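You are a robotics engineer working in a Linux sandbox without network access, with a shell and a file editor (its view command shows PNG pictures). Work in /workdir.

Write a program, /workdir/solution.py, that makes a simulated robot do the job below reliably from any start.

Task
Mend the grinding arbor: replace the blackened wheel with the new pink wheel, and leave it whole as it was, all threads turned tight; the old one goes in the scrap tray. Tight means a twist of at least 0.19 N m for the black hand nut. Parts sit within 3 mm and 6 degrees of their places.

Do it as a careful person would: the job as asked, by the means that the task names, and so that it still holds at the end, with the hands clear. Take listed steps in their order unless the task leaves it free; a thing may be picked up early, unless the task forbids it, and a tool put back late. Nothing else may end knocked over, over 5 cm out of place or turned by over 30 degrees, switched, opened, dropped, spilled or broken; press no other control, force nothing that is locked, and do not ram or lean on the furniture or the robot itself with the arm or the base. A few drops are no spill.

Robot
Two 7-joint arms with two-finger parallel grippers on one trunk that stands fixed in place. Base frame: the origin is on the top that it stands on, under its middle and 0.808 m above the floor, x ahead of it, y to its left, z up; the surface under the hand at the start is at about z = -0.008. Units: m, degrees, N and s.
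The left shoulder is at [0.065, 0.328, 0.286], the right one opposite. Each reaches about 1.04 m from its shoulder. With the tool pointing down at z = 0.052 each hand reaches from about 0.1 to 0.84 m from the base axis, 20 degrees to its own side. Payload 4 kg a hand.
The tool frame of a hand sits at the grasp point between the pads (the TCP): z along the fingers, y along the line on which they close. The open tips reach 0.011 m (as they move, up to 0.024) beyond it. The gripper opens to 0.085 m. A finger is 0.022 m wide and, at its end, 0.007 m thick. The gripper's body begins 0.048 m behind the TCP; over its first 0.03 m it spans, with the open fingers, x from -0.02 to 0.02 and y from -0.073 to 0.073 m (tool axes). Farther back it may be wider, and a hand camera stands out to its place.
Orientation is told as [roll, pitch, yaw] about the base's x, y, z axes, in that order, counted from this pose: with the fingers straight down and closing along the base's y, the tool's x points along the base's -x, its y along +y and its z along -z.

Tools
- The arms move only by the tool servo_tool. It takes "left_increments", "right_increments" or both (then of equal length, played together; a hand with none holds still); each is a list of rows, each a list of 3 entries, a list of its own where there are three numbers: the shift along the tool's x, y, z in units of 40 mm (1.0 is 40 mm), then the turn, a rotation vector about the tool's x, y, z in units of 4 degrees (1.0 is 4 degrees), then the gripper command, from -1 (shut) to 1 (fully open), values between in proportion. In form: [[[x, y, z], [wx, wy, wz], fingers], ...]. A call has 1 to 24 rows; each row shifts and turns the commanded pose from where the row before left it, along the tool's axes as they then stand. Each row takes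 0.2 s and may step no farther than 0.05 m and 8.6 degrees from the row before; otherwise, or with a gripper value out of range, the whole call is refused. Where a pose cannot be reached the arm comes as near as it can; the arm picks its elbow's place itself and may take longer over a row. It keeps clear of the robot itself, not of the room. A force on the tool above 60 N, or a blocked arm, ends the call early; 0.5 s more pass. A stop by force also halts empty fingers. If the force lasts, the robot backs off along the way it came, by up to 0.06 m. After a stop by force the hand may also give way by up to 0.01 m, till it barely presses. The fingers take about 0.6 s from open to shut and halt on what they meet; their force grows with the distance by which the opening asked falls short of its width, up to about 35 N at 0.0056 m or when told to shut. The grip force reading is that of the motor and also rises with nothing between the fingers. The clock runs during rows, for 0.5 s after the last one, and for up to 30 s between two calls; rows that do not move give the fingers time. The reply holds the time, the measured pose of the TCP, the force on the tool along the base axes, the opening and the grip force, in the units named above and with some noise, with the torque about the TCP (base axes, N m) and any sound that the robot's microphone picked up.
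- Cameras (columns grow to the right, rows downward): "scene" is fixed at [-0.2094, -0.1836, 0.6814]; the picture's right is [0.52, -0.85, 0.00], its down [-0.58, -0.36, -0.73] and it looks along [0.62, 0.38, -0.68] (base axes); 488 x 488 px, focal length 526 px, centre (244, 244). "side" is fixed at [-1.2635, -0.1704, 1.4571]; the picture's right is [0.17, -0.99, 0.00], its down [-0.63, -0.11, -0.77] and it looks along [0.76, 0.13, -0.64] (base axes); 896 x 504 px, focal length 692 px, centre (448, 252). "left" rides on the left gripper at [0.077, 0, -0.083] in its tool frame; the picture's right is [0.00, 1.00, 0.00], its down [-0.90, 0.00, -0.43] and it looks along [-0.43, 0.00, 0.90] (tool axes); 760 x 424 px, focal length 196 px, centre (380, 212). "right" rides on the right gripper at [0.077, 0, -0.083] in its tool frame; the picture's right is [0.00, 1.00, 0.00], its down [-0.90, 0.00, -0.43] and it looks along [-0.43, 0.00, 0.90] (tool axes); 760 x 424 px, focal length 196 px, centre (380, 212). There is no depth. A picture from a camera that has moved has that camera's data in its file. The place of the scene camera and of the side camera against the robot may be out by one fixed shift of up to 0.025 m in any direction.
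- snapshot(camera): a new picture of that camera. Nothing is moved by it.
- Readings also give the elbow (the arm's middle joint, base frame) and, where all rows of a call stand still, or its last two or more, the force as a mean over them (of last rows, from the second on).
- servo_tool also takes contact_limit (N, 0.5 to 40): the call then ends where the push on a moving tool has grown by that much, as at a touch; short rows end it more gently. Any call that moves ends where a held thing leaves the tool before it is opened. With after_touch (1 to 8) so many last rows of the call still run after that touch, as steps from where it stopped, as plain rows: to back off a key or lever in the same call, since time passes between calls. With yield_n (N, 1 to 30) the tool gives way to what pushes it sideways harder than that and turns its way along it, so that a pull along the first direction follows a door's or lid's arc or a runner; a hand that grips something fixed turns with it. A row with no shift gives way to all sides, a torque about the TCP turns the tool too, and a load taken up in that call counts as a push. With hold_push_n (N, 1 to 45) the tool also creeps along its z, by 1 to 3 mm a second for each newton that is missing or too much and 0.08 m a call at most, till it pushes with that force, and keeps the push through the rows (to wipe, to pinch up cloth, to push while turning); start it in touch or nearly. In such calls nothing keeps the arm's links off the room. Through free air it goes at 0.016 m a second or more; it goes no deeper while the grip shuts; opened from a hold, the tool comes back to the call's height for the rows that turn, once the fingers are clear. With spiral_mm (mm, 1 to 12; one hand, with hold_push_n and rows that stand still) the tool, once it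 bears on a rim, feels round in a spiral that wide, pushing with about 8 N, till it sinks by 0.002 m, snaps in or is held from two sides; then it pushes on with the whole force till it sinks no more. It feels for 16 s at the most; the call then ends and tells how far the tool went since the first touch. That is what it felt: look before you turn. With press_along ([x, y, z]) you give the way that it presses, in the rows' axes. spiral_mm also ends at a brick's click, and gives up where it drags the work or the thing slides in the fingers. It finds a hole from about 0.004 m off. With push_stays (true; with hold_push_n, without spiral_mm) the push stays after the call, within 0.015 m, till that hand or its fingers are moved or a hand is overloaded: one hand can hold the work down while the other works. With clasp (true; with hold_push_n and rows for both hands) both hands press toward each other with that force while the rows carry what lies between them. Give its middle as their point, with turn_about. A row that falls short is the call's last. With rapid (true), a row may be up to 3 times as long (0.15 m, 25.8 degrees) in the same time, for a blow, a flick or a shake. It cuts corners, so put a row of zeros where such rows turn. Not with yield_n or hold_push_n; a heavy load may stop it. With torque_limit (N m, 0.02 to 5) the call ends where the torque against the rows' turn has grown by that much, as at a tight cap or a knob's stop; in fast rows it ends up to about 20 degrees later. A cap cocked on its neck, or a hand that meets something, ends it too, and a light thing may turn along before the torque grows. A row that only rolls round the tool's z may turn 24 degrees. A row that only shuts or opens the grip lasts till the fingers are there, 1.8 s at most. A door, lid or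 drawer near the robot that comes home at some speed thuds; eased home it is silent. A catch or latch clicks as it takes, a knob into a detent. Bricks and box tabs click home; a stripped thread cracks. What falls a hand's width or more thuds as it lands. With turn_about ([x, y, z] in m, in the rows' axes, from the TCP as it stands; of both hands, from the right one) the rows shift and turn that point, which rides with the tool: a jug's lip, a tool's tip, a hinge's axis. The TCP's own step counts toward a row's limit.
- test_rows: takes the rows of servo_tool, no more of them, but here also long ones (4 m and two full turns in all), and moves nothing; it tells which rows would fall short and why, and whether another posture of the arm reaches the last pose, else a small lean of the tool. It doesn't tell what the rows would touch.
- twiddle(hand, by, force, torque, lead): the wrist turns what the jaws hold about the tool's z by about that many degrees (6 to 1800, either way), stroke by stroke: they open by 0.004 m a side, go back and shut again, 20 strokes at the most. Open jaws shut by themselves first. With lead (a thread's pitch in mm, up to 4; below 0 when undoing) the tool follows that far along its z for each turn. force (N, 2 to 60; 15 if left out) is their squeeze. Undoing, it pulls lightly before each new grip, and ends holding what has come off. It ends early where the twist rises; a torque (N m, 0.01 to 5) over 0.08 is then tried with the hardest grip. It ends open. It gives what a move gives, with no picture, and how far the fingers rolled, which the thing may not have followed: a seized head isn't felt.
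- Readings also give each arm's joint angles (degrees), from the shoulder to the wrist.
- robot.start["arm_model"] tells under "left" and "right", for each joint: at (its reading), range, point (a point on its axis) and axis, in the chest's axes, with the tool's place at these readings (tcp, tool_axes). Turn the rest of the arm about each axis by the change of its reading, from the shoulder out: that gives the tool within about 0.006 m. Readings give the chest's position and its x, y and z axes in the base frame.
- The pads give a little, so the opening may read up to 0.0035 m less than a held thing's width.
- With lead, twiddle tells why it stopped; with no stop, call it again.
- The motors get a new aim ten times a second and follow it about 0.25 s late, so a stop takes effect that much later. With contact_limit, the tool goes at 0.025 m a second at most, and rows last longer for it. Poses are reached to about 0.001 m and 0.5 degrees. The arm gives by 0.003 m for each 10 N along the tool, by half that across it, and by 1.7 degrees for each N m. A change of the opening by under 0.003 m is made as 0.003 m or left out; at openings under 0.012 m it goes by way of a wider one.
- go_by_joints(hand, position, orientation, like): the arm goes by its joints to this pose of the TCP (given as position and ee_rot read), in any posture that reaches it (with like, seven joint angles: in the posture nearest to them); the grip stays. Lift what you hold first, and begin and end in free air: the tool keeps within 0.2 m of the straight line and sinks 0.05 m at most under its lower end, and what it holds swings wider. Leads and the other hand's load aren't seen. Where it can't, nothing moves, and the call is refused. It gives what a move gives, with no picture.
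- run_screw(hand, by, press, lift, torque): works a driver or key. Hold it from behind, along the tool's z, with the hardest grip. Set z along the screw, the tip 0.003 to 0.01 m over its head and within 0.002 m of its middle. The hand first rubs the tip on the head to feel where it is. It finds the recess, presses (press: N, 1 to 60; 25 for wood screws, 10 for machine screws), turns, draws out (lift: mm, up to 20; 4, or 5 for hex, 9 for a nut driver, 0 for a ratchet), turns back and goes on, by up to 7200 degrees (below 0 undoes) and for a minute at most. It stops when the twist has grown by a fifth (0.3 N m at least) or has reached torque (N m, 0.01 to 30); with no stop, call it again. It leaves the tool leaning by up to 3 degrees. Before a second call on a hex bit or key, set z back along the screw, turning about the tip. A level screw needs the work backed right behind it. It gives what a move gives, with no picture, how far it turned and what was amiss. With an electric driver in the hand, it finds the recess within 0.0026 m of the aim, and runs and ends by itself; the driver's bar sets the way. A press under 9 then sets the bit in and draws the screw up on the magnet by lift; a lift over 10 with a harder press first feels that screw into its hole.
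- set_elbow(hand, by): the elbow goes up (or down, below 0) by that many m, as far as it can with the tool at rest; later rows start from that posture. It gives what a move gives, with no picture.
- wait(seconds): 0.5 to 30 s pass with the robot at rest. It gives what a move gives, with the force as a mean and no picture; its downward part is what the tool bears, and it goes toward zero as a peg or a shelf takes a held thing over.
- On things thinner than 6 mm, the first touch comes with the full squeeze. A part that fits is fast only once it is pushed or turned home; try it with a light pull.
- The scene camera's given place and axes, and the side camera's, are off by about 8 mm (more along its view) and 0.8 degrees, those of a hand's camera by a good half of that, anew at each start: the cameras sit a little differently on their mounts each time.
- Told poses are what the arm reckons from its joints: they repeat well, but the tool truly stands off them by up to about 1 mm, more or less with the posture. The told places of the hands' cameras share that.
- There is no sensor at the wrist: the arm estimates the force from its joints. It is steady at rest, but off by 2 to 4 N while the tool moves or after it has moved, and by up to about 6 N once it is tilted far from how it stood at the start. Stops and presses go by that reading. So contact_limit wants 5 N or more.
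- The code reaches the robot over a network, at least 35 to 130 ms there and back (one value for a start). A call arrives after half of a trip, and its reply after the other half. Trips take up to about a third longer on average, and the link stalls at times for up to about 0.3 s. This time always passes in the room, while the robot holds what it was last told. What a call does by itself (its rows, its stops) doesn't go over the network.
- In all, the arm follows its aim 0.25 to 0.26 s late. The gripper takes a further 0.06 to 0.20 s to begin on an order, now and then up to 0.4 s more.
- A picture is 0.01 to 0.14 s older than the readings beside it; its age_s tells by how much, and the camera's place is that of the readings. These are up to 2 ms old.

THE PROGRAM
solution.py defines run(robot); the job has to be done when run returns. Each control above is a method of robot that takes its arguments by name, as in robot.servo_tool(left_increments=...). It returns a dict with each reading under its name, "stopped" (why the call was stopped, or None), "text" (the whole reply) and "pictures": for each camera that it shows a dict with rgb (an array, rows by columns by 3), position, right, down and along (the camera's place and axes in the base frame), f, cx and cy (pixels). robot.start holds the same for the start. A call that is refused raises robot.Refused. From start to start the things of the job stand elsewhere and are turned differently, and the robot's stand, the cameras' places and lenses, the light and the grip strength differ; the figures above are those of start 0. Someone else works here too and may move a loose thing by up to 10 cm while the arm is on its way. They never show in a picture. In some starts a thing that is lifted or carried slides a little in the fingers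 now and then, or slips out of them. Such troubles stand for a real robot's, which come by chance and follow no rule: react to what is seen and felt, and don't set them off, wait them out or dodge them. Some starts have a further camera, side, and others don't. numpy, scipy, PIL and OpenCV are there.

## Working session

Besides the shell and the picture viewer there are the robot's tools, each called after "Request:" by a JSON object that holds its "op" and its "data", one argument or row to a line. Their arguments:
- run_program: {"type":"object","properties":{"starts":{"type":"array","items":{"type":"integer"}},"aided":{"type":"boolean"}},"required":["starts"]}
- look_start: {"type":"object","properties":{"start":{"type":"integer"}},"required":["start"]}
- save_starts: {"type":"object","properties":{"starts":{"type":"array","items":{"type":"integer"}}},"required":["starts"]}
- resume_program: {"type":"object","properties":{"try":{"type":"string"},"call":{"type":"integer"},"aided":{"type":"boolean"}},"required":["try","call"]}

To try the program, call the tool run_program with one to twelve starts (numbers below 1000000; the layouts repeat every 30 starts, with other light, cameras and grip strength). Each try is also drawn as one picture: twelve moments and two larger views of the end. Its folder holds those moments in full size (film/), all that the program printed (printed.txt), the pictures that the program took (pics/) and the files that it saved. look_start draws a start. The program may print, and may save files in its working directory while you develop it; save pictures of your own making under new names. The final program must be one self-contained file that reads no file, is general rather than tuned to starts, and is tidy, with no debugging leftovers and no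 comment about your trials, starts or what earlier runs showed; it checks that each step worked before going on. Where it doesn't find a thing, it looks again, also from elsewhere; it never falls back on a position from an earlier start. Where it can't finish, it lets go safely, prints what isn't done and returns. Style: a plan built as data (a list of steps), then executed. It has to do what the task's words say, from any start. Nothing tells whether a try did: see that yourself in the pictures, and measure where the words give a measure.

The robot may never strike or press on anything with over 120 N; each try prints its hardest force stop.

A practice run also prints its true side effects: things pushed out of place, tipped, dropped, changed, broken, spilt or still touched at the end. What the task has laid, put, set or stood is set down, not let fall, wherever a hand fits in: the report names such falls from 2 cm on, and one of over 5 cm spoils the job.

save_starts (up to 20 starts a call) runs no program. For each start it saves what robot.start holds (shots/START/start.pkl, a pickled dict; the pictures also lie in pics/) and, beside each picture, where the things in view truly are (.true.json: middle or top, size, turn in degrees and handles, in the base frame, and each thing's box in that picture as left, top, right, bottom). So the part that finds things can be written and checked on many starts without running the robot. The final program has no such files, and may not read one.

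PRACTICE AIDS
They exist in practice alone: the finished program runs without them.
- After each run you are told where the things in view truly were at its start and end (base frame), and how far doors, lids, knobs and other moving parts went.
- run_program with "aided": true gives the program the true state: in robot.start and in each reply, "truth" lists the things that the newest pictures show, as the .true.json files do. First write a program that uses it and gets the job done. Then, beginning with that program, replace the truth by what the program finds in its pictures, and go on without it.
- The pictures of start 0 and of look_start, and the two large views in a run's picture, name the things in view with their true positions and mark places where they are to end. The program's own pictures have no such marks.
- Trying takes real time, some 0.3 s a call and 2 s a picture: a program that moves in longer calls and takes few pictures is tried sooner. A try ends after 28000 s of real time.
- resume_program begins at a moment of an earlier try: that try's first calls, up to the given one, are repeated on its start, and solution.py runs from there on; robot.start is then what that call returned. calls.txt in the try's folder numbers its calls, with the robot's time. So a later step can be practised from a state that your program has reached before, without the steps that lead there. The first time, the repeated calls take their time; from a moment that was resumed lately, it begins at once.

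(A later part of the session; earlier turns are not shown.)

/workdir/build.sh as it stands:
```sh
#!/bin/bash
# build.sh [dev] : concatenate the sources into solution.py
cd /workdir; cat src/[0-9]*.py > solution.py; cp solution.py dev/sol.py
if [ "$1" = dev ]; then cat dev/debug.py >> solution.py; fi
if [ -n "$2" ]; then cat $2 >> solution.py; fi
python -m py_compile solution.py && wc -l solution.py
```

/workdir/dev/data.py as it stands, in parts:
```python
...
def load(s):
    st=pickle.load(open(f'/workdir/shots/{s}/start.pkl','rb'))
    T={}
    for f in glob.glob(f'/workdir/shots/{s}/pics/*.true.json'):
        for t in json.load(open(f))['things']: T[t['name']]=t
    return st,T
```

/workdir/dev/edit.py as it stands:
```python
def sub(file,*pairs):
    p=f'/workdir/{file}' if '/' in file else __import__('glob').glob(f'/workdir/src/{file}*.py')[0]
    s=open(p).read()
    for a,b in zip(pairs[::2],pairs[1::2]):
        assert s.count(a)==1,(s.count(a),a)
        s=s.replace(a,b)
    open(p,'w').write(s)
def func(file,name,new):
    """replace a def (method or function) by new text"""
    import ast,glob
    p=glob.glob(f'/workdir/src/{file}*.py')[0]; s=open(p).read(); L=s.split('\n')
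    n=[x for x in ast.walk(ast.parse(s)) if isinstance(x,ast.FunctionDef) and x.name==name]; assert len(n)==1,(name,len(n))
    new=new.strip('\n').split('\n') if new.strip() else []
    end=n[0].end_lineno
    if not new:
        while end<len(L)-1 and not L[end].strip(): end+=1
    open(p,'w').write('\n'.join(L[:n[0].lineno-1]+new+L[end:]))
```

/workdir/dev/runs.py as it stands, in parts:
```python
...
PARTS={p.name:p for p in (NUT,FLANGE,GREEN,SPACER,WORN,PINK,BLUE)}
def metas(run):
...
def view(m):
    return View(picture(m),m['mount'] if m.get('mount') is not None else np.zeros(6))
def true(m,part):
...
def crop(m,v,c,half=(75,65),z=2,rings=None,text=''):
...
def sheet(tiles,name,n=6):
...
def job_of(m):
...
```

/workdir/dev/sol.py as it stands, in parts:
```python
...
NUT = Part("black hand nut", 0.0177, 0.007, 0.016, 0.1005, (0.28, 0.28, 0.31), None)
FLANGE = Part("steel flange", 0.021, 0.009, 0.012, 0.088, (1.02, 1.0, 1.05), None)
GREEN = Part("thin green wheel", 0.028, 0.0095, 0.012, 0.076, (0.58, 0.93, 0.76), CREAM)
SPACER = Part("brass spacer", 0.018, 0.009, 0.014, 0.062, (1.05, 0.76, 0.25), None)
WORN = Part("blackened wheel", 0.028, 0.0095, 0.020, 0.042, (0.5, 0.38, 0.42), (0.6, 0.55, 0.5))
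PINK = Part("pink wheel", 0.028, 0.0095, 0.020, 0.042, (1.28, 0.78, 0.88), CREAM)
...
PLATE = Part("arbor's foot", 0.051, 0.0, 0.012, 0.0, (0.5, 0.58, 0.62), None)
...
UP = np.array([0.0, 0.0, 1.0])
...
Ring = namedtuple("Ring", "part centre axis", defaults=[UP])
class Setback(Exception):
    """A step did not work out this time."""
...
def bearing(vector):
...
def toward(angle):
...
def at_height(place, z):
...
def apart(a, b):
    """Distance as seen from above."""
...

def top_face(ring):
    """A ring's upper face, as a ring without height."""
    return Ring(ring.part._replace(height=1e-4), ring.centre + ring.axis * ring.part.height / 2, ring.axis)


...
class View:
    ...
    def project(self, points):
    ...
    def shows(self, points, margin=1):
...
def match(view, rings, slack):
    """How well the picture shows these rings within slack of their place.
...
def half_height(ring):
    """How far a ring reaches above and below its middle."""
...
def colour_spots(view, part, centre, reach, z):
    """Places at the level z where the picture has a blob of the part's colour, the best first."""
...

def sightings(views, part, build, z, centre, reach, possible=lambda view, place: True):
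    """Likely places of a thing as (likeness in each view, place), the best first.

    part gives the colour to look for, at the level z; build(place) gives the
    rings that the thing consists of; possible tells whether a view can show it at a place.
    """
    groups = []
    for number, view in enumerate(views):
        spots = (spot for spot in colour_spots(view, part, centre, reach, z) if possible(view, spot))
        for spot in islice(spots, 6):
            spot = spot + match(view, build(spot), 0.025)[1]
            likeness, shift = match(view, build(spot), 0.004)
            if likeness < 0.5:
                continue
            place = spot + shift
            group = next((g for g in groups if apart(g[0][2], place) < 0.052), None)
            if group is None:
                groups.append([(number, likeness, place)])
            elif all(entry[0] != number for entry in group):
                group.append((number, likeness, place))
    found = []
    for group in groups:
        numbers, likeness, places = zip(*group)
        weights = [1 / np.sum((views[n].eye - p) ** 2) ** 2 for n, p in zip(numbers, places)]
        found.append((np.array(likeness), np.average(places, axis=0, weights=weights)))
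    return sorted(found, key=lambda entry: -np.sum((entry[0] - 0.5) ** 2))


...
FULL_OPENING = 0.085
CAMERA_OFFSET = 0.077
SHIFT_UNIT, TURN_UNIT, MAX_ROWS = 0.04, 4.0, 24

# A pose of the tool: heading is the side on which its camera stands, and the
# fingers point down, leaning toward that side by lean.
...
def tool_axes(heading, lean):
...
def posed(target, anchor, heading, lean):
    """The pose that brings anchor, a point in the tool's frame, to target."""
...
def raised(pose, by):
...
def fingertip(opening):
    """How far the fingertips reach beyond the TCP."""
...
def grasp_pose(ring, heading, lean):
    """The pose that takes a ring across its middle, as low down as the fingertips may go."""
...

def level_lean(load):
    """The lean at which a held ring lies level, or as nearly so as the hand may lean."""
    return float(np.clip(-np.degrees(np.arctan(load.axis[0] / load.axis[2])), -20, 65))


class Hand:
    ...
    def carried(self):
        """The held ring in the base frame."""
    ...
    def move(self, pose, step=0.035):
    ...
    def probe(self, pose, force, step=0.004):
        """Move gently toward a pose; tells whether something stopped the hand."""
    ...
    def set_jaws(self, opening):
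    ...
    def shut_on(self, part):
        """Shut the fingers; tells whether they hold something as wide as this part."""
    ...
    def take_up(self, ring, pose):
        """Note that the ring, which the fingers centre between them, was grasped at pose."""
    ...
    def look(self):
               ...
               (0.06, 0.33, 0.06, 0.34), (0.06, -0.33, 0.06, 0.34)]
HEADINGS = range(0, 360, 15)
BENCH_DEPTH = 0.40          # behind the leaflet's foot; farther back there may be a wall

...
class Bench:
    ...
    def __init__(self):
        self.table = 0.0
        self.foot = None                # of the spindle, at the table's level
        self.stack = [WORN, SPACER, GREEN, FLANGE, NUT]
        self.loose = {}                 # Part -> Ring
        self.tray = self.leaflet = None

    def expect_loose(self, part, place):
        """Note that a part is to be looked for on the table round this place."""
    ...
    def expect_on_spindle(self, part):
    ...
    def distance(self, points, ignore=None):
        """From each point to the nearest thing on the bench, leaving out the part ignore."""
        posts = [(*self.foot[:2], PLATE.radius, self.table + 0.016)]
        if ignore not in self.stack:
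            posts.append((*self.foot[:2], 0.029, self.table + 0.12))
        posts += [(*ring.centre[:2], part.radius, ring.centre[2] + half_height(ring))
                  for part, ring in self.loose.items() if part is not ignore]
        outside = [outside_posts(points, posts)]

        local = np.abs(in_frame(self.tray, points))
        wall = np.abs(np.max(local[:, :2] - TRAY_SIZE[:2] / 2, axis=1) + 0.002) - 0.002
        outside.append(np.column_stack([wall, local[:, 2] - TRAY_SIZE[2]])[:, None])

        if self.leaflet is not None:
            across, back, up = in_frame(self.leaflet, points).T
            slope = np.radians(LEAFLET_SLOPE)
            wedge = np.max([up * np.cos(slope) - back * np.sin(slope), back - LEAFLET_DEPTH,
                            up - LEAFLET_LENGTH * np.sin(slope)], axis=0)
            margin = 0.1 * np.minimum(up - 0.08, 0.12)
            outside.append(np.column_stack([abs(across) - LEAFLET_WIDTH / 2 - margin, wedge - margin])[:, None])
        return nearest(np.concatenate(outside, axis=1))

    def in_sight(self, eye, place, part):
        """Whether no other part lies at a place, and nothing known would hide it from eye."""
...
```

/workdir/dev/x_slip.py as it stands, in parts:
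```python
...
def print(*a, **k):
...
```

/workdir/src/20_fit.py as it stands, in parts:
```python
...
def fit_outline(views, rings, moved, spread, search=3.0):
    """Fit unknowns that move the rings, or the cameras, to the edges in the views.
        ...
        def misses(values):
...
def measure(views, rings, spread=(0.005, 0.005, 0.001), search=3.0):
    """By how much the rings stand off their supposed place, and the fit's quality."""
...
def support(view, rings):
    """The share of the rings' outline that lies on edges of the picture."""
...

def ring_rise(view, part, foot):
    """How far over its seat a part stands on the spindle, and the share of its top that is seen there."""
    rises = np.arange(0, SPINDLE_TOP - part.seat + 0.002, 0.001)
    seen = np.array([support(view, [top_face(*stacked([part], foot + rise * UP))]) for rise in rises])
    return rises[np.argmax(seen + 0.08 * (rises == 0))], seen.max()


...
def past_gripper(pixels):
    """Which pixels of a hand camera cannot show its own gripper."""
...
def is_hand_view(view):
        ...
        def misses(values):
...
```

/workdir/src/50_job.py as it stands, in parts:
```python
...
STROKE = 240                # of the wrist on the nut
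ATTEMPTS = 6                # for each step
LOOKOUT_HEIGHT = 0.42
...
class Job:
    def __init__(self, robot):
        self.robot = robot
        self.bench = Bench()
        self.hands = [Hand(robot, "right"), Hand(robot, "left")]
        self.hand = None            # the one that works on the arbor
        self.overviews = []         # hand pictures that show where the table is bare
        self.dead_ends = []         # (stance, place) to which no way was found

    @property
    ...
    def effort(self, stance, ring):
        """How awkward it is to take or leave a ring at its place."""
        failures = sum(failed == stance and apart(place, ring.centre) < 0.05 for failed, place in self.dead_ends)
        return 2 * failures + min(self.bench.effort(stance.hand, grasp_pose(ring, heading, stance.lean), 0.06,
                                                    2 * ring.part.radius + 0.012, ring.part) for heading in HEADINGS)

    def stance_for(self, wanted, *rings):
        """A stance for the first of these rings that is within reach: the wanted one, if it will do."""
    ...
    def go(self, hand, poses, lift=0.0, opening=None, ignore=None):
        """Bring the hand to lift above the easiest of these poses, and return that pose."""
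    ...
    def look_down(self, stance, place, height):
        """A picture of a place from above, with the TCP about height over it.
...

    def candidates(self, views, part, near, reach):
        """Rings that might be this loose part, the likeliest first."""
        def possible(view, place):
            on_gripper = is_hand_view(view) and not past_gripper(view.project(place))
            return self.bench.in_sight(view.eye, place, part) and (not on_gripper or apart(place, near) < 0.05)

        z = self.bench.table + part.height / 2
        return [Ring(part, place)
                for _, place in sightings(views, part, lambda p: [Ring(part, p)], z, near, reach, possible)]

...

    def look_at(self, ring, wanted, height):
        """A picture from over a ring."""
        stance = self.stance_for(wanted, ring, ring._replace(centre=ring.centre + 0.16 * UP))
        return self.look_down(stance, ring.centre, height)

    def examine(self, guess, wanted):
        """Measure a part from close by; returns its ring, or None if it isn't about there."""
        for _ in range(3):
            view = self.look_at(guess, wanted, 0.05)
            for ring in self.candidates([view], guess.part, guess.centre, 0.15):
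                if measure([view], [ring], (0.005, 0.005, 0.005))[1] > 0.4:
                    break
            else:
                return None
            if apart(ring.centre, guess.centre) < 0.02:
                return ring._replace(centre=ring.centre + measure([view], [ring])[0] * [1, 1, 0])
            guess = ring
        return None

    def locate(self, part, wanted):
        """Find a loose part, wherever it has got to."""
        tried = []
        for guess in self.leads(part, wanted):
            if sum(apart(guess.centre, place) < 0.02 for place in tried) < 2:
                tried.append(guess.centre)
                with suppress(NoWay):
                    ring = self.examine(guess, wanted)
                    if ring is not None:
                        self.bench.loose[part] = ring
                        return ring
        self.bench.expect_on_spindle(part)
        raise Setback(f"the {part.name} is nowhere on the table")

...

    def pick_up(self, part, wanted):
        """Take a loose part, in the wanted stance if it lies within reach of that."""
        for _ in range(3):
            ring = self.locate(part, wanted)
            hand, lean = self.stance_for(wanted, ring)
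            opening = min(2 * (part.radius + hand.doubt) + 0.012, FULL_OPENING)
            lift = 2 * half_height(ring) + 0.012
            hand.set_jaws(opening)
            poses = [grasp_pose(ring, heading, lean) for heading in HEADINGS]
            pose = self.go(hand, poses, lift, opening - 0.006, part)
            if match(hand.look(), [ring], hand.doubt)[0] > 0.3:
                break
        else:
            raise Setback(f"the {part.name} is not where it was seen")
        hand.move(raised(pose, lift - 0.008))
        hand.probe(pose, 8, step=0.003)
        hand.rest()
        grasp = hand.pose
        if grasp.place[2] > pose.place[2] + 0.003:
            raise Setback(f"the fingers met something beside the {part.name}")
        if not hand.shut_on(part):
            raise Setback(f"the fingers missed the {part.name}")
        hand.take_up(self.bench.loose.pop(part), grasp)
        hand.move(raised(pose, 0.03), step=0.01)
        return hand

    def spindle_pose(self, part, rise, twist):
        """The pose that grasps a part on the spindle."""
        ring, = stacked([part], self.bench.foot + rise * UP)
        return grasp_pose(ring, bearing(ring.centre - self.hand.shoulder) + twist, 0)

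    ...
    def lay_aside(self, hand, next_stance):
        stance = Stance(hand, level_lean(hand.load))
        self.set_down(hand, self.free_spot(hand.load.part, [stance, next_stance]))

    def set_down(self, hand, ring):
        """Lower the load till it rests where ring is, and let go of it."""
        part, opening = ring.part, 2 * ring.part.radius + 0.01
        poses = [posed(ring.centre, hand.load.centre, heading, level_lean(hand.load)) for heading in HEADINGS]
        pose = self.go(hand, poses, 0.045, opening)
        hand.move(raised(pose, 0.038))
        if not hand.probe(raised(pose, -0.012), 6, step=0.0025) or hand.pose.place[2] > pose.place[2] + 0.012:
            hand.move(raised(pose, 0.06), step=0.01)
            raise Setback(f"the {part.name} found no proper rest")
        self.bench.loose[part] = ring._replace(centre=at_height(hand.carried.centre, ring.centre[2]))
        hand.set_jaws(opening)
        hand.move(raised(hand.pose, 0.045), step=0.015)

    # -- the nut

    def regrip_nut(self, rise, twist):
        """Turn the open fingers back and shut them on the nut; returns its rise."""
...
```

```bash
cd /workdir/dev && python - <<'E'
from edit import *
sub('20','''def ring_rise(view, part, foot):''','''def fit_any_pose(view, flat):
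    """The ring that shows where flat would, be it propped up or on edge, and the fit's quality."""
    part, table = flat.part, flat.centre[2] - flat.part.height / 2
    poses = [(UP, table), (UP, table + PLATE.height)] + [
        (toward(tilt)[:2] @ [UP, toward(side)], table) for tilt, side in product((20, 42, 66, 90), range(0, 360, 20))]
    guesses = []
    for axis, ground in poses:
        ring = flat._replace(axis=axis)
        ring = ring._replace(centre=view.ground(view.project(flat.centre), ground + half_height(ring)))
        likeness, shift = match(view, [ring], 0.015)
        ring = ring._replace(centre=ring.centre + shift)
        guesses.append((likeness + 0.5 * support(view, [ring]), ring))
    fits = []
    for _, ring in sorted(guesses, key=lambda guess: -guess[0])[:6]:
        def moved(values, centre=ring.centre):
            turn = Rotation.from_rotvec(values[3:]).as_matrix()
            return turn, centre + values[:3] - turn @ centre

        values, quality = fit_outline([view], [ring], moved, np.array([0.002, 0.002, 0.001, 0.08, 0.08, 0.08]))
        fits.append((Ring(part, ring.centre + values[:3], moved(values)[0] @ ring.axis), quality))
    return max(fits, key=lambda fit: fit[1] + 2 * match(view, [fit[0]], 0.001)[0])


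def ring_rise(view, part, foot):''')
E
cd .. && ./build.sh && cd dev && cat > t_pose.py <<'E'
from runs import *
import time
np.set_printoptions(precision=1)
tiles=[]
for run in sorted(os.listdir('/workdir/runs')):
  if not run.startswith(tuple(sys.argv[1:])): continue
  seen=[]
  for m in metas(run):
    if m['cam'] not in ('left','right') or m['foot'] is None: continue
    for part in PARTS.values():
        t=true(m,part)
        if t is None or (m.get('load') and m['load'][0]==part.name): continue
        c=np.array(t[0]); up=c[2]-m['table']-part.height/2
        if up>0.028 or (not 5<t[1]<175 and up<0.004): continue
        v=view(m); d=np.linalg.norm(c-v.eye)
        if not v.shows(c,30) or not past_gripper(v.project(c)+[0,15]) or d>0.26 or any(np.linalg.norm(v.eye-e)<0.02 and p is part for e,p in seen): continue
        seen.append((v.eye,part))
        z=m['table']+part.height/2; g=v.ground(v.project(c),z)
        spots=colour_spots(v,part,g,0.03,z)
        if not len(spots): print(run,m['n'],'no spot'); continue
        l,s=match(v,[Ring(part,spots[0])],0.025); flat=Ring(part,spots[0]+s)
        sh,q0=measure([v],[flat],(0.005,0.005,0.005)); q1=measure([v],[flat])[1]
        t0=time.time(); r,q=fit_any_pose(v,flat)
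        print(run,m['n'],part.name,f'd {d:.2f} true tilt {t[1]:.0f} up {up*1000:.0f} | flat l {l:.2f} q {q0:.2f} {q1:.2f} dz {sh[2]*1000:.1f} | tilt {np.degrees(np.arccos(abs(r.axis[2]))):.0f} q {q:.2f} l {match(v,[r],0.001)[0]:.2f}',(r.centre-c)*1000,f'{time.time()-t0:.1f}s')
        tiles.append(crop(m,v,c,(55,50),2,[r],f"{run[-4:]} {m['n']}"))
sheet(tiles,'pose')
E
python t_pose.py 014 020
```

```text
1636 solution.py
014_start16 187 black hand nut d 0.24 true tilt 90 up 11 | flat l 0.83 q 0.39 0.47 dz -5.4 | tilt 72 q 0.59 l 0.83 [1.1 5.6 0.5] 0.3s
014_start16 221 black hand nut d 0.24 true tilt 90 up 11 | flat l 0.81 q 0.45 0.47 dz -4.3 | tilt 66 q 0.56 l 0.83 [1.7 6.9 1. ] 0.4s
014_start23 305 blackened wheel d 0.23 true tilt 162 up 8 | flat l 0.66 q 0.45 0.42 dz -2.2 | tilt 18 q 0.97 l 0.71 [ 0.1  0.4 -0. ] 0.6s
014_start23 309 blackened wheel d 0.25 true tilt 162 up 8 | flat l 0.59 q 0.60 0.58 dz -1.9 | tilt 17 q 0.98 l 0.68 [0.1 0.7 0.3] 0.4s
014_start23 339 blackened wheel d 0.25 true tilt 165 up 7 | flat l 0.41 q 0.39 0.38 dz 0.5 | tilt 15 q 0.80 l 0.49 [0.2 0.6 0.7] 0.6s
014_start23 339 pink wheel d 0.23 true tilt 42 up 16 | flat l 0.20 q 0.41 0.34 dz -6.1 | tilt 10 q 0.43 l 0.20 [42.2 -7.  -7.2] 0.6s
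014_start23 343 pink wheel d 0.25 true tilt 42 up 16 | flat l 0.23 q 0.46 0.45 dz -10.2 | tilt 17 q 0.47 l 0.26 [ 41.9 -12.7  -7.6] 0.4s
020_start1 144 black hand nut d 0.25 true tilt 0 up 13 | flat l 0.63 q 0.80 0.77 dz -2.8 | tilt 17 q 0.86 l 0.66 [-2.3 -3.2 -8.1] 0.3s
020_start1 148 black hand nut d 0.23 true tilt 0 up 13 | flat l 0.63 q 0.81 0.56 dz 9.5 | tilt 14 q 0.86 l 0.65 [ 0.3  0.1 -8.2] 0.3s
020_start23 341 brass spacer d 0.22 true tilt 90 up 11 | flat l 0.52 q 0.27 0.22 dz 4.3 | tilt 89 q 0.91 l 0.93 [ 0.8  1.  -0.6] 0.4s
```

View /workdir/pics/pose.png

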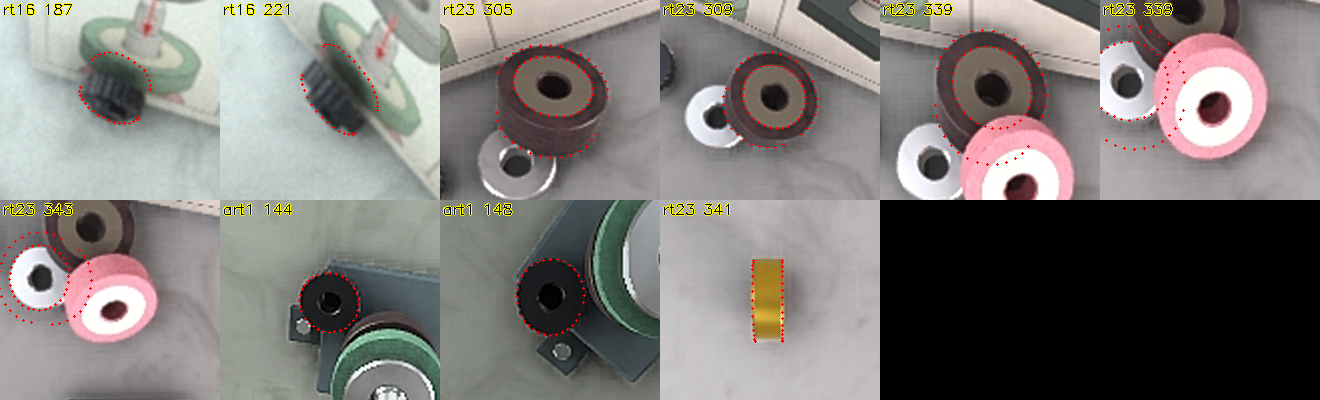

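```bash
cd /workdir/dev && python - <<'E'
from edit import *
func('20','fit_any_pose','''
def fit_any_pose(view, flat):
    """The ring that shows about where flat would, be it propped up or on edge, and the fit's quality."""
    table = flat.centre[2] - flat.part.height / 2

    def guess(axis, ground):
        ring = flat._replace(axis=axis)
        ring = ring._replace(centre=view.ground(view.project(flat.centre), ground + half_height(ring)))
        return ring._replace(centre=ring.centre + match(view, [ring], 0.015)[1])

    def fit(ring, sway):
        def moved(values):
            turn = Rotation.from_rotvec(values[3:]).as_matrix()
            return turn, ring.centre + values[:3] - turn @ ring.centre

        values, quality = fit_outline([view], [ring], moved, np.array([0.002, 0.002, 0.0005] + [sway] * 3))
        return Ring(ring.part, ring.centre + values[:3], moved(values)[0] @ ring.axis), quality

    def likeness(ring):
        return match(view, [ring], 0.001)[0]

    tilted = [guess(toward(tilt)[:2] @ [UP, toward(side)], table)
              for tilt, side in product((20, 42, 66, 90), range(0, 360, 20))]
    tilted.sort(key=lambda ring: -likeness(ring) - 0.5 * support(view, [ring]))
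    fits = [fit(guess(UP, table + z), 0.001) for z in (0.0, PLATE.height)] + [fit(ring, 0.08) for ring in tilted[:5]]
    return max(fits, key=lambda found: found[1] + 2 * likeness(found[0]) + 0.25 * is_level(found[0]))
''')
sub('00','''def top_face(ring):''','''def is_level(ring):
    return abs(ring.axis[2]) > 0.995


def top_face(ring):''')
sub('dev/t_pose.py','r,q=fit_any_pose(v,flat)','r,q=fit_any_pose(v,Ring(part,spots[0]))')
E
cd .. && ./build.sh && cd dev && python t_pose.py 014 020 && cat > t_false.py <<'E'
from runs import *
np.set_printoptions(precision=2)
res={}; tiles=[]
for run in sys.argv[1:]:
  seen=[]
  for m in metas(run):
    if 'look_at/' not in m['where'] or not m['truth']: continue
    v=view(m); b=job_of(m).bench
    if any(np.linalg.norm(v.eye-e)<0.03 for e in seen): continue
    seen.append(v.eye)
    for part in (NUT,FLANGE,GREEN,SPACER,WORN,PINK):
        z=b.table+part.height/2; t=true(m,part)
        spots=[s for s in colour_spots(v,part,v.eye,0.25,z)[:10] if b.in_sight(v.eye,s,None) and past_gripper(v.project(s)) and (t is None or apart(s,t[0])>0.04)][:2]
        for s in spots:
            r,q=fit_any_pose(v,Ring(part,s)); l=match(v,[r],0.001)[0]
            res.setdefault((part.name,v.eye[2]>0.3),[]).append((q,l))
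            if q>0.62: tiles.append(crop(m,v,r.centre,(55,50),2,[r],f"{part.name[:9]} {q:.2f} {l:.2f} {v.eye[2]:.2f}"))
for k,a in sorted(res.items()): a=np.array(a); print(k,len(a),np.percentile(a[:,0],[50,90,100]),np.percentile(a.sum(1),[50,90,100]))
sheet(tiles[:24],'false')
E
time python t_false.py 020_start6 020_start13 020_start23 020_start0
```

```text
1644 solution.py
014_start16 187 black hand nut d 0.24 true tilt 90 up 11 | flat l 0.83 q 0.39 0.47 dz -5.4 | tilt 0 q 0.45 l 0.83 [  1.4   9.9 -10.7] 0.5s
014_start16 221 black hand nut d 0.24 true tilt 90 up 11 | flat l 0.81 q 0.45 0.47 dz -4.3 | tilt 0 q 0.47 l 0.80 [ -0.3   7.1 -10.7] 0.6s
014_start23 305 blackened wheel d 0.23 true tilt 162 up 8 | flat l 0.66 q 0.45 0.42 dz -2.2 | tilt 75 q 0.52 l 0.66 [ 7.7 11.  11.4] 1.0s
014_start23 309 blackened wheel d 0.25 true tilt 162 up 8 | flat l 0.59 q 0.60 0.58 dz -1.9 | tilt 0 q 0.30 l 0.51 [-11.9   1.1   3.7] 0.7s
014_start23 339 blackened wheel d 0.25 true tilt 165 up 7 | flat l 0.41 q 0.39 0.38 dz 0.5 | tilt 0 q 0.27 l 0.39 [ 17.  -19.3  -7.3] 1.0s
014_start23 339 pink wheel d 0.23 true tilt 42 up 16 | flat l 0.20 q 0.41 0.34 dz -6.1 | tilt 15 q 0.80 l 0.15 [ 14.1 -42.   -7.4] 0.9s
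014_start23 343 pink wheel d 0.25 true tilt 42 up 16 | flat l 0.23 q 0.46 0.45 dz -10.2 | tilt 0 q 0.67 l 0.13 [ 12.8 -45.3 -16.5] 0.6s
020_start1 144 black hand nut d 0.25 true tilt 0 up 13 | flat l 0.63 q 0.80 0.77 dz -2.8 | tilt 0 q 0.77 l 0.64 [ -2.7  -4.5 -13.6] 0.4s
020_start1 148 black hand nut d 0.23 true tilt 0 up 13 | flat l 0.63 q 0.81 0.56 dz 9.5 | tilt 0 q 0.81 l 0.66 [ 1.1  0.4 -1.5] 0.5s
020_start23 341 brass spacer d 0.22 true tilt 90 up 11 | flat l 0.52 q 0.27 0.22 dz 4.3 | tilt 89 q 0.94 l 0.93 [ 0.8  0.9 -0.4] 0.5s
('black hand nut', np.False_) 51 [0.48 0.62 0.75] [0.83 1.04 1.17]
('black hand nut', np.True_) 55 [0.5  0.72 0.91] [0.87 1.12 1.4 ]
('blackened wheel', np.False_) 68 [0.34 0.8  0.84] [0.79 1.18 1.4 ]
('blackened wheel', np.True_) 57 [0.39 0.8  0.9 ] [0.84 1.12 1.45]
('brass spacer', np.False_) 3 [0.53 0.54 0.55] [0.93 0.94 0.94]
('brass spacer', np.True_) 1 [0.97 0.97 0.97] [1.6 1.6 1.6]
('pink wheel', np.False_) 16 [0.45 0.79 0.81] [0.88 1.15 1.52]
('pink wheel', np.True_) 14 [0.63 0.78 0.88] [0.96 1.09 1.15]
('steel flange', np.False_) 31 [0.26 0.72 0.85] [0.72 1.22 1.6 ]
('steel flange', np.True_) 42 [0.39 0.82 1.  ] [0.86 1.18 1.25]
('thin green wheel', np.False_) 71 [0.07 0.59 0.85] [0.13 0.71 1.24]
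('thin green wheel', np.True_) 58 [0.18 0.73 0.77] [0.36 0.91 1.07]
real	6m12.211s
user	6m7.950s
sys	0m0.223s
```

View /workdir/pics/false.png

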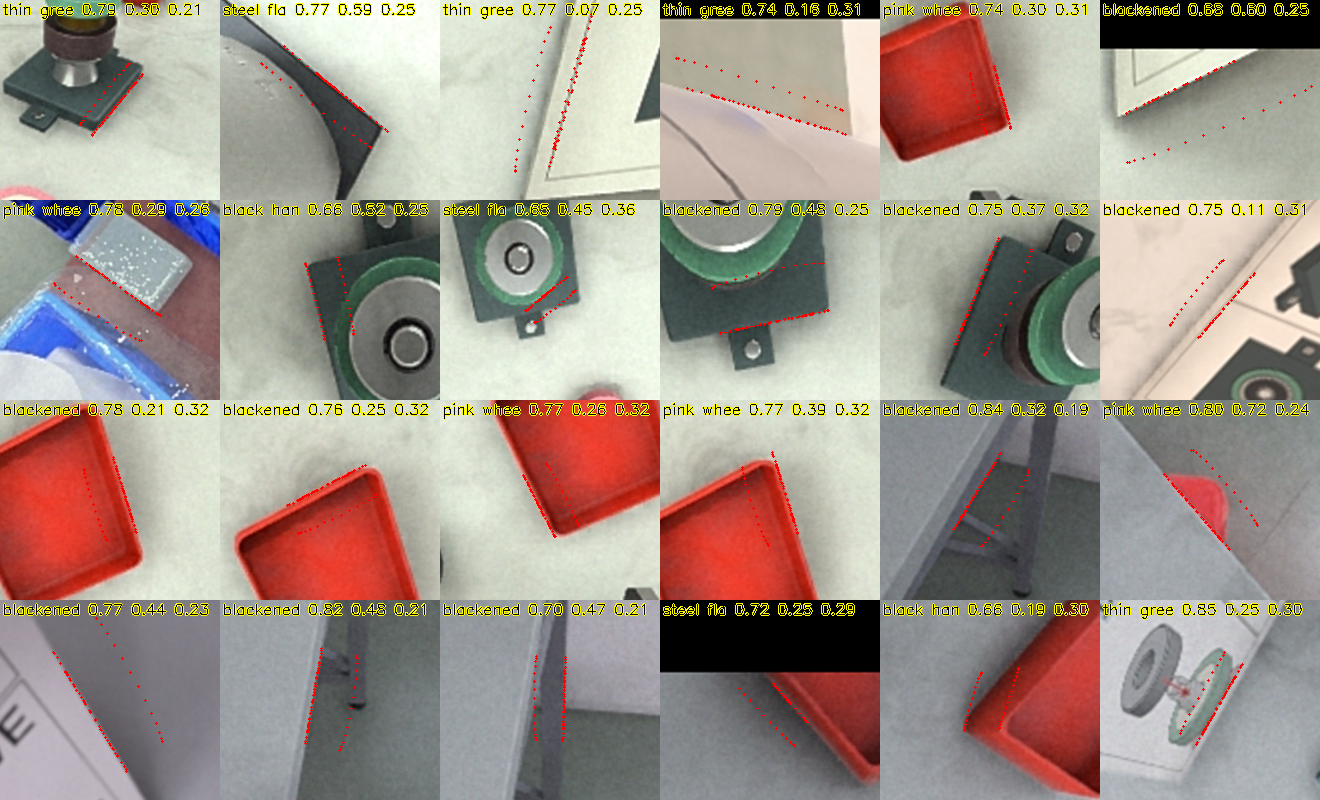

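```bash
cd /workdir/dev && python - <<'E'
from edit import *
func('20','fit_any_pose','''
def fit_any_pose(view, flat):
    """The ring that shows where flat would, be it propped up or on edge; None if no pose fits well."""
    table = flat.centre[2] - flat.part.height / 2

    def guess(axis, ground):
        ring = flat._replace(axis=axis)
        ring = ring._replace(centre=view.ground(view.project(flat.centre), ground + half_height(ring)))
        return ring._replace(centre=ring.centre + match(view, [ring], 0.015)[1])

    def fit(ring, sway):
        def moved(values):
            turn = Rotation.from_rotvec(values[3:]).as_matrix()
            return turn, ring.centre + values[:3] - turn @ ring.centre

        values, quality = fit_outline([view], [ring], moved, np.array([0.002, 0.002, 0.0005] + [sway] * 3))
        fitted = Ring(ring.part, ring.centre + values[:3], moved(values)[0] @ ring.axis)
        return quality + 2 * match(view, [fitted], 0.001)[0] + 0.25 * is_level(fitted), fitted

    tilted = sorted((guess(toward(tilt)[:2] @ [UP, toward(side)], table)
                     for tilt, side in product((20, 42, 66, 90), range(0, 360, 20))),
                    key=lambda ring: -2 * match(view, [ring], 0.001)[0] - support(view, [ring]))
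    fits = [fit(guess(UP, table + z), 0.001) for z in (0.0, PLATE.height)]
    merit, ring = max(fits + [fit(ring, 0.08) for ring in tilted[:5]], key=lambda found: found[0])
    return ring if merit > 2.2 else None
''')
sub('10','''possible=lambda view, place: True):''','''possible=lambda view, place: True, least=0.5):''',
 'if likeness < 0.5:','if likeness < least:','(entry[0] - 0.5) ** 2','(entry[0] - least) ** 2')
sub('30','''def level_lean(load):''','''def grasp_poses(ring, lean):
    """All the ways to take a ring; one that is tilted has to be taken by its level diameter."""
    across = [bearing(ring.axis) + side + turn for side in (0, 180) for turn in (-10, 0, 10)]
    return [grasp_pose(ring, heading, lean) for heading in (HEADINGS if is_level(ring) else across)]


def level_lean(load):''','''    return float(np.clip(-np.degrees(np.arctan(load.axis[0] / load.axis[2])), -20, 65))''',
'''    lean = np.degrees(np.arctan2(-load.axis[0], load.axis[2]))
    return float(np.clip((lean + 65) % 180 - 65, -20, 65))''',
'''SHIFT_UNIT, TURN_UNIT, MAX_ROWS = 0.04, 4.0, 24
''','''SHIFT_UNIT, TURN_UNIT, MAX_ROWS = 0.04, 4.0, 24
HEADINGS = range(0, 360, 15)
''')
sub('40','HEADINGS = range(0, 360, 15)\n','',
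'''        self.tray = self.leaflet = None
''','''        self.tray = self.leaflet = None
        self.bumps = []                 # points where something unseen was felt
''','''PLATE.radius, self.table + 0.016)]
''','''PLATE.radius, self.table + PLATE.height - 0.002)]
        posts += [(x, y, 0.004, z) for x, y, z in self.bumps]
''')
sub('50','''        return 2 * failures + min(self.bench.effort(stance.hand, grasp_pose(ring, heading, stance.lean), 0.06,
                                                    2 * ring.part.radius + 0.012, ring.part) for heading in HEADINGS)
''','''        return 2 * failures + min(self.bench.effort(stance.hand, pose, 0.06, 2 * ring.part.radius + 0.012, ring.part)
                                  for pose in grasp_poses(ring, stance.lean))
''','''        self.dead_ends = []         # (stance, place) to which no way was found
''','''        self.dead_ends = []         # (stance, place) to which no way was found in this step
        self.misses = []            # places where a grasp has failed in this step
''','''        self.dead_ends = []
        for _ in range(ATTEMPTS):''','''        self.dead_ends, self.misses, self.bench.bumps = [], [], []
        for _ in range(ATTEMPTS):''','ATTEMPTS = 6 ','ATTEMPTS = 10',
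'''        self.bench.expect_on_spindle(part)
        raise Setback(f"the {part.name} is nowhere on the table")''','''        self.bench.expect_on_spindle(part)
        raise Setback(f"the {part.name} is nowhere to be seen on the table")''')
func('50','candidates','''
    def candidates(self, views, part, near, reach, least=0.35):
        """Rings that might be this loose part, the likeliest first."""
        def possible(view, place):
            on_gripper = is_hand_view(view) and not past_gripper(view.project(place))
            return (self.bench.in_sight(view.eye, place, part) and (not on_gripper or apart(place, near) < 0.05)
                    and sum(apart(place, miss) < 0.03 for miss in self.misses) < 3)

        found = sightings(views, part, lambda place: [Ring(part, place)], self.bench.table + part.height / 2,
                          near, reach, possible, 0.5 if part is FLANGE else least)
        return [Ring(part, place) for _, place in found]
''')
func('50','look_at','''
    def look_at(self, ring, wanted, height):
        """A picture from over a ring; notes the other parts that it shows to have been shifted."""
        stance = self.stance_for(wanted, ring, ring._replace(centre=ring.centre + 0.16 * UP))
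        view = self.look_down(stance, ring.centre, height)
        for part, noted in self.bench.loose.items():
            if part not in (ring.part, FLANGE):
                self.bench.loose[part], *_ = self.candidates([view], part, noted.centre, 0.15, 0.82) + [noted]
        return view

    def recognise(self, view, guess):
        """The ring of a loose part as a picture from close by shows it, or None."""
        for flat in self.candidates([view], guess.part, guess.centre, 0.15)[:3]:
            quality = measure([view], [flat], (0.005, 0.005, 0.005))[1]
            off_the_foot = apart(flat.centre, self.bench.foot) > PLATE.radius + 0.005
            if off_the_foot and quality > (0.4 if guess.part is FLANGE else 0.7):
                return flat._replace(centre=flat.centre + measure([view], [flat])[0] * [1, 1, 0])
            ring = fit_any_pose(view, flat)
            if ring is not None:
                return ring
        return None
''')
func('50','examine','''
    def examine(self, guess, wanted):
        """Measure a part from right above; returns its ring, or None if it isn't about there."""
        for _ in range(3):
            ring = self.recognise(self.look_at(guess, wanted, 0.05), guess)
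            if ring is None or apart(ring.centre, guess.centre) < 0.02:
                return ring
            guess = ring
        return None
''')
func('50','pick_up','''
    def pick_up(self, part, wanted):
        """Take a loose part, in the wanted stance if it lies within reach of that."""
        for _ in range(3):
            ring = self.locate(part, wanted)
            hand, lean = self.stance_for(wanted, ring)
            opening = min(2 * (part.radius + hand.doubt) + 0.012, FULL_OPENING)
            lift = 2 * half_height(ring) + 0.012
            hand.set_jaws(opening)
            pose = self.go(hand, grasp_poses(ring, lean), lift, opening - 0.006, part)
            if match(hand.look(), [ring], hand.doubt)[0] > 0.3:
                break
        else:
            self.misses.append(ring.centre)
            raise Setback(f"the {part.name} is not where it was seen")
        hand.move(raised(pose, lift - 0.008))
        hand.probe(pose, 8, step=0.003)
        hand.rest()
        grasp = hand.pose
        if grasp.place[2] > pose.place[2] + 0.003:
            self.bench.bumps += [grasp.place + hand.axes @ (0, side * opening / 2, fingertip(opening))
                                 for side in (-1, 1)]
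            raise Setback(f"the fingers met something beside the {part.name}")
        if not hand.shut_on(part):
            self.misses.append(ring.centre)
            raise Setback(f"the fingers missed the {part.name}")
        hand.take_up(self.bench.loose.pop(part), grasp)
        hand.move(raised(pose, 0.03), step=0.01)
        return hand
''')
func('50','set_down','''
    def set_down(self, hand, ring):
        """Lower the load till it rests where ring is, and let go of it."""
        part, opening, lean = ring.part, 2 * ring.part.radius + 0.01, level_lean(hand.load)
        tilted = ring._replace(axis=tool_axes(0, lean) @ hand.load.axis)
        rest = ring.centre + UP * (half_height(tilted) - half_height(ring))
        pose = self.go(hand, [posed(rest, hand.load.centre, heading, lean) for heading in HEADINGS], 0.045, opening)
        hand.move(raised(pose, 0.038))
        if not hand.probe(raised(pose, -0.012), 6, step=0.0025) or hand.pose.place[2] > pose.place[2] + 0.012:
            self.bench.bumps.append(hand.carried.centre - UP * half_height(tilted))
            hand.move(raised(pose, 0.06), step=0.01)
            raise Setback(f"the {part.name} found no proper rest")
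        self.bench.loose[part] = ring._replace(centre=at_height(hand.carried.centre, ring.centre[2]))
        hand.set_jaws(opening)
        hand.move(raised(hand.pose, 0.045), step=0.015)
''')
E
cd .. && ./build.sh && cd dev && cat > t_recog.py <<'E'
from runs import *
np.set_printoptions(precision=1)
res={}; moves=[]
for run in sorted(os.listdir('/workdir/runs')):
  if not run.startswith(tuple(sys.argv[1:])): continue
  M=metas(run)
  for i,m in enumerate(M):
    if 'examine/look_at' not in m['where'] or not m['truth']: continue
    name=next((x['load'][0] for x in M[i:i+4] if x.get('load')),None) or list(m['loose'])[-1]
    part=PARTS[name]; v=view(m); j=job_of(m); b=j.bench
    for p,noted in b.loose.items():
        if p not in (part,FLANGE):
            b.loose[p],*_=j.candidates([v],p,noted.centre,0.15,0.82)+[noted]
            t=true(m,p)
            if b.loose[p] is not noted: moves.append((apart(b.loose[p].centre,t[0]) if t else -1, apart(noted.centre,t[0]) if t else -1))
    r=j.recognise(v,b.loose[part]); t=true(m,part)
    if r is None or t is None or apart(r.centre,t[0])>0.004 or not is_level(r) or 5<t[1]<175:
        print(run,m['n'],m['cam'],name,'->',r and (r.centre*1000,r.axis),'true',t and (np.array(t[0])*1000,t[1]),'guess',b.loose[part].centre*1000)
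    else: res.setdefault(name,[]).append(np.linalg.norm(r.centre-t[0]))
for k,a in res.items(): print(k,len(a),np.percentile(a,[50,100])*1000)
moves=np.array(moves); print(len(moves),np.percentile(moves,[0,50,95,100],axis=0).T*1000)
E
time python t_recog.py 015_start3[3-8] 016 019 020_start1 2>&1 | tail -40
```

```text
1670 solution.py
016_start79 235 right blackened wheel -> None true (array([ 312., -180.,    7.]), 0) guess [ 311.1 -180.8    6.6]
019_start16 146 right black hand nut -> None true (array([427.,  37.,   7.]), 0) guess [391.4 -92.3   6.4]
019_start17 178 left steel flange -> None true (array([491., -77.,   0.]), 0) guess [433.1  41.5  -1.1]
019_start17 186 left steel flange -> None true (array([491., -77.,   0.]), 0) guess [433.1  41.5  -1.1]
019_start17 232 left steel flange -> None true (array([501., -95.,   0.]), 0) guess [433.1  41.5  -1.1]
019_start17 240 left steel flange -> None true (array([501., -95.,   0.]), 0) guess [433.1  41.5  -1.1]
019_start4 461 right blackened wheel -> None true (array([ 241., -216.,    5.]), 0) guess [ 240.8 -217.4    5.5]
019_start4 465 right blackened wheel -> None true (array([ 241., -216.,    5.]), 0) guess [ 240.8 -217.4    5.5]
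019_start4 514 right steel flange -> (array([128. ,  30.7,  -2.5]), array([0., 0., 1.])) true (array([306., -30.,  -3.]), 0) guess [305.8 -29.6  -2.5]
019_start4 550 right steel flange -> (array([128. ,  30.9,  -2.5]), array([0., 0., 1.])) true (array([308., -32.,  -3.]), 0) guess [305.7 -30.8  -2.5]
019_start6 178 left steel flange -> None true (array([261., -38.,   3.]), 0) guess [279.9 123.4   2.3]
020_start10 154 left black hand nut -> (array([459.2, 117. ,  -0.5]), array([ 0., -0.,  1.])) true (array([457., 121.,   0.]), 180) guess [532.6 -29.4  -0.3]
020_start13 196 right black hand nut -> None true None guess [449.    4.9  -1. ]
020_start13 213 left black hand nut -> None true None guess [449.    4.9  -1. ]
020_start13 220 right black hand nut -> None true None guess [449.    4.9  -1. ]
020_start13 236 left black hand nut -> None true None guess [449.    4.9  -1. ]
020_start13 253 right black hand nut -> None true None guess [449.    4.9  -1. ]
020_start13 275 right black hand nut -> None true None guess [457.9  32.3  -1. ]
020_start13 283 right black hand nut -> None true None guess [457.9  32.3  -1. ]
020_start13 311 right black hand nut -> None true None guess [457.9  32.3  -1. ]
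020_start13 328 left black hand nut -> None true None guess [457.9  32.3  -1. ]
020_start13 335 right black hand nut -> None true None guess [457.9  32.3  -1. ]
020_start13 351 left black hand nut -> None true None guess [457.9  32.3  -1. ]
020_start13 368 right black hand nut -> None true None guess [457.9  32.3  -1. ]
020_start13 390 right black hand nut -> None true None guess [457.9  32.3  -1. ]
020_start13 398 right black hand nut -> None true None guess [457.9  32.3  -1. ]
020_start13 426 right black hand nut -> None true None guess [457.9  32.3  -1. ]
020_start13 431 right black hand nut -> None true None guess [457.9  32.3  -1. ]
020_start13 448 left black hand nut -> None true None guess [457.9  32.3  -1. ]
020_start13 455 right black hand nut -> None true None guess [457.9  32.3  -1. ]
020_start13 471 left black hand nut -> None true None guess [457.9  32.3  -1. ]
020_start13 488 right black hand nut -> None true None guess [457.9  32.3  -1. ]
pink wheel 29 [1.1 2. ]
brass spacer 25 [1.1 2.4]
thin green wheel 24 [1.  2.1]
steel flange 34 [1.5 2.7]
black hand nut 39 [1.4 4. ]
blackened wheel 3 [1.2 3.4]
156 [[-1000.      1.3     5.1    12.3]
 [-1000.      0.9     3.1     6.4]]
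real	0m43.040s
user	0m41.149s
sys	0m0.237s
```

```bash
cd /workdir/dev && grep -v "SNAP" ../runs/019_start4/log.txt | sed -n '/put the flange back/,/start the hand nut/p' | grep  "sightings\|measure\|examine.*follow\|SETB\|shut_on" | cut -c1-190; python - <<'E'
from runs import *
M=metas('019_start4'); tiles=[]
for m in M:
    if 455<m['n']<575 and 'examine' in m['where']:
        v=view(m); c=np.array(true(m,FLANGE)[0]) if true(m,FLANGE) else None
        if c is not None and v.shows(c,30): tiles.append(crop(m,v,c,(55,50),2,None,str(m['n'])))
        if m['n'] in(514,550): r=Ring(FLANGE,np.array([.128,.0307,-.0025])); tiles.append(crop(m,v,r.centre,(55,50),2,[r],str(m['n'])))
sheet(tiles,'odd')
E
```

```text
459 692s r put_on/present/pick_up/locate/examine/look_at/look_down/go/follow [40.6 -194.6 155.4] [-0.1 0.4 -105. ] F [0.7 -2.5 0.7] Tz 0.20 w 68.9 g 0 [37 16 -10 123 4 41 26]
> sightings [(([85]), ([129.7, 29.2, -2.5])), (([77]), ([305.9, -29.6, -2.5]))]
> measure (([-15.8, 5.4, -17.7]), 0.49)
463 696s r put_on/present/pick_up/locate/examine/look_at/look_down/go/follow [-77.6 -129.4 155.2] [0.1 0.1 -59.8] F [0.9 -1. 0.8] Tz 0.20 w 68.9 g 0 [49 16 -24 124 10 42 40]
> sightings []
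> sightings [(([78]), ([305.8, -29.3, -2.5])), (([60]), ([98.2, -300. , -2.5]))]
471 704s r put_on/present/pick_up/locate/examine/look_at/look_down/go/follow [98.1 -187.4 156.2] [0.1 0.1 -59.8] F [-0.3 -2. 1.1] Tz 0.10 w 68.9 g 0 [27 21 -16 114 8 45 73]
> sightings [(([77]), ([305.9, -29.3, -2.5]))]
> measure (([0. , -0.5, -8.4]), 0.8)
> measure (([0. , -0.5, -2.8]), 0.64)
482 716s r put_on/present/pick_up/shut_on/set_jaws [60. -121. 24.6] [-0.2 -0.1 -120.2] F [0.8 -1.4 1.3] Tz 0.03 w 41.6 g 44 [51 39 1 118 -2 24 12]
!!!!! SETBACK the steel flange has shifted in the fingers and needs a new grasp
512 759s r put_on/present/pick_up/locate/examine/look_at/look_down/go/follow [21.9 -187.2 156. ] [0.1 0. -119.8] F [0.3 -0.8 1. ] Tz 0.04 w 84.8 g 0 [48 14 0 124 0 41 12]
> sightings [(([84]), ([128.5, 30.9, -2.5])), (([78]), ([305.9, -29.6, -2.5]))]
> measure (([-14.3, 4.1, -17.4]), 0.45)
516 764s r put_on/present/pick_up/locate/examine/look_at/look_down/go/follow [-79. -126.3 156. ] [-0.2 0.2 -60. ] F [1. -1.8 0.7] Tz 0.04 w 84.8 g 0 [54 16 -19 124 7 42 42]
> sightings []
> sightings [(([78]), ([305.6, -28.9, -2.5])), (([59]), ([98.2, -299.7, -2.5]))]
524 771s r put_on/present/pick_up/locate/examine/look_at/look_down/go/follow [98.2 -186.5 155.9] [0.1 -0.1 -60. ] F [-0.1 -1.2 0.8] Tz 0.28 w 84.8 g 0 [32 21 -10 114 5 45 75]
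> sightings [(([79]), ([306.1, -29.8, -2.5]))]
> measure (([-0.5, 0.4, -9.8]), 0.75)
> measure (([-0.2, 0. , -3.2]), 0.67)
535 783s r put_on/present/pick_up/shut_on/set_jaws [59.7 -120.6 24.6] [0. 0.2 -119.9] F [-0.7 -1.5 1.8] Tz 0.06 w 41.6 g 43 [55 39 6 118 -9 23 18]
540 787s r put_on/present/go/follow [59.6 -121.5 164. ] [0. -0.3 -120. ] F [-0.3 -2. 0. ] Tz 0.03 w 0.0 g 35 [57 22 9 111 -4 48 14] stopped in row 4 (right hand): the held thing left the too
!!!!! SETBACK the steel flange slipped out of the fingers
548 798s r put_on/present/pick_up/locate/examine/look_at/look_down/go/follow [21.1 -188.7 156.4] [0. 0.2 -120. ] F [-0.8 -1. 2.5] Tz 0.10 w 85.3 g 0 [55 14 8 125 -3 41 16]
> sightings [(([83]), ([127.5, 32.1, -2.5])), (([76]), ([307.4, -31.1, -2.5]))]
> measure (([-11.8, 3.4, -16.4]), 0.46)
552 803s r put_on/present/pick_up/locate/examine/look_at/look_down/go/follow [-80.4 -125.9 155.7] [-0.1 0. -60.1] F [0.3 -2. 0.2] Tz 0.09 w 85.3 g 0 [64 15 -8 124 3 42 47]
> sightings []
> sightings [(([82]), ([307.3, -31. , -2.5])), (([59]), ([98.1, -300.1, -2.5]))]
560 810s r put_on/present/pick_up/locate/examine/look_at/look_down/go/follow [99.4 -188.9 156.3] [-0.1 0. -60.1] F [0.4 -1. 1.4] Tz -0.02 w 85.3 g 0 [39 20 0 115 0 45 81]
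> sightings [(([77]), ([307.4, -31. , -2.5]))]
> measure (([-0.4, -0.1, -9.1]), 0.7)
> measure (([-0.3, -0.3, -2.3]), 0.58)
571 822s r put_on/present/pick_up/shut_on/set_jaws [61.4 -121.8 24.5] [0.1 -0.1 -120.1] F [1.1 -1.3 0.1] Tz 0.07 w 41.6 g 44 [58 39 11 118 -16 24 25]
```

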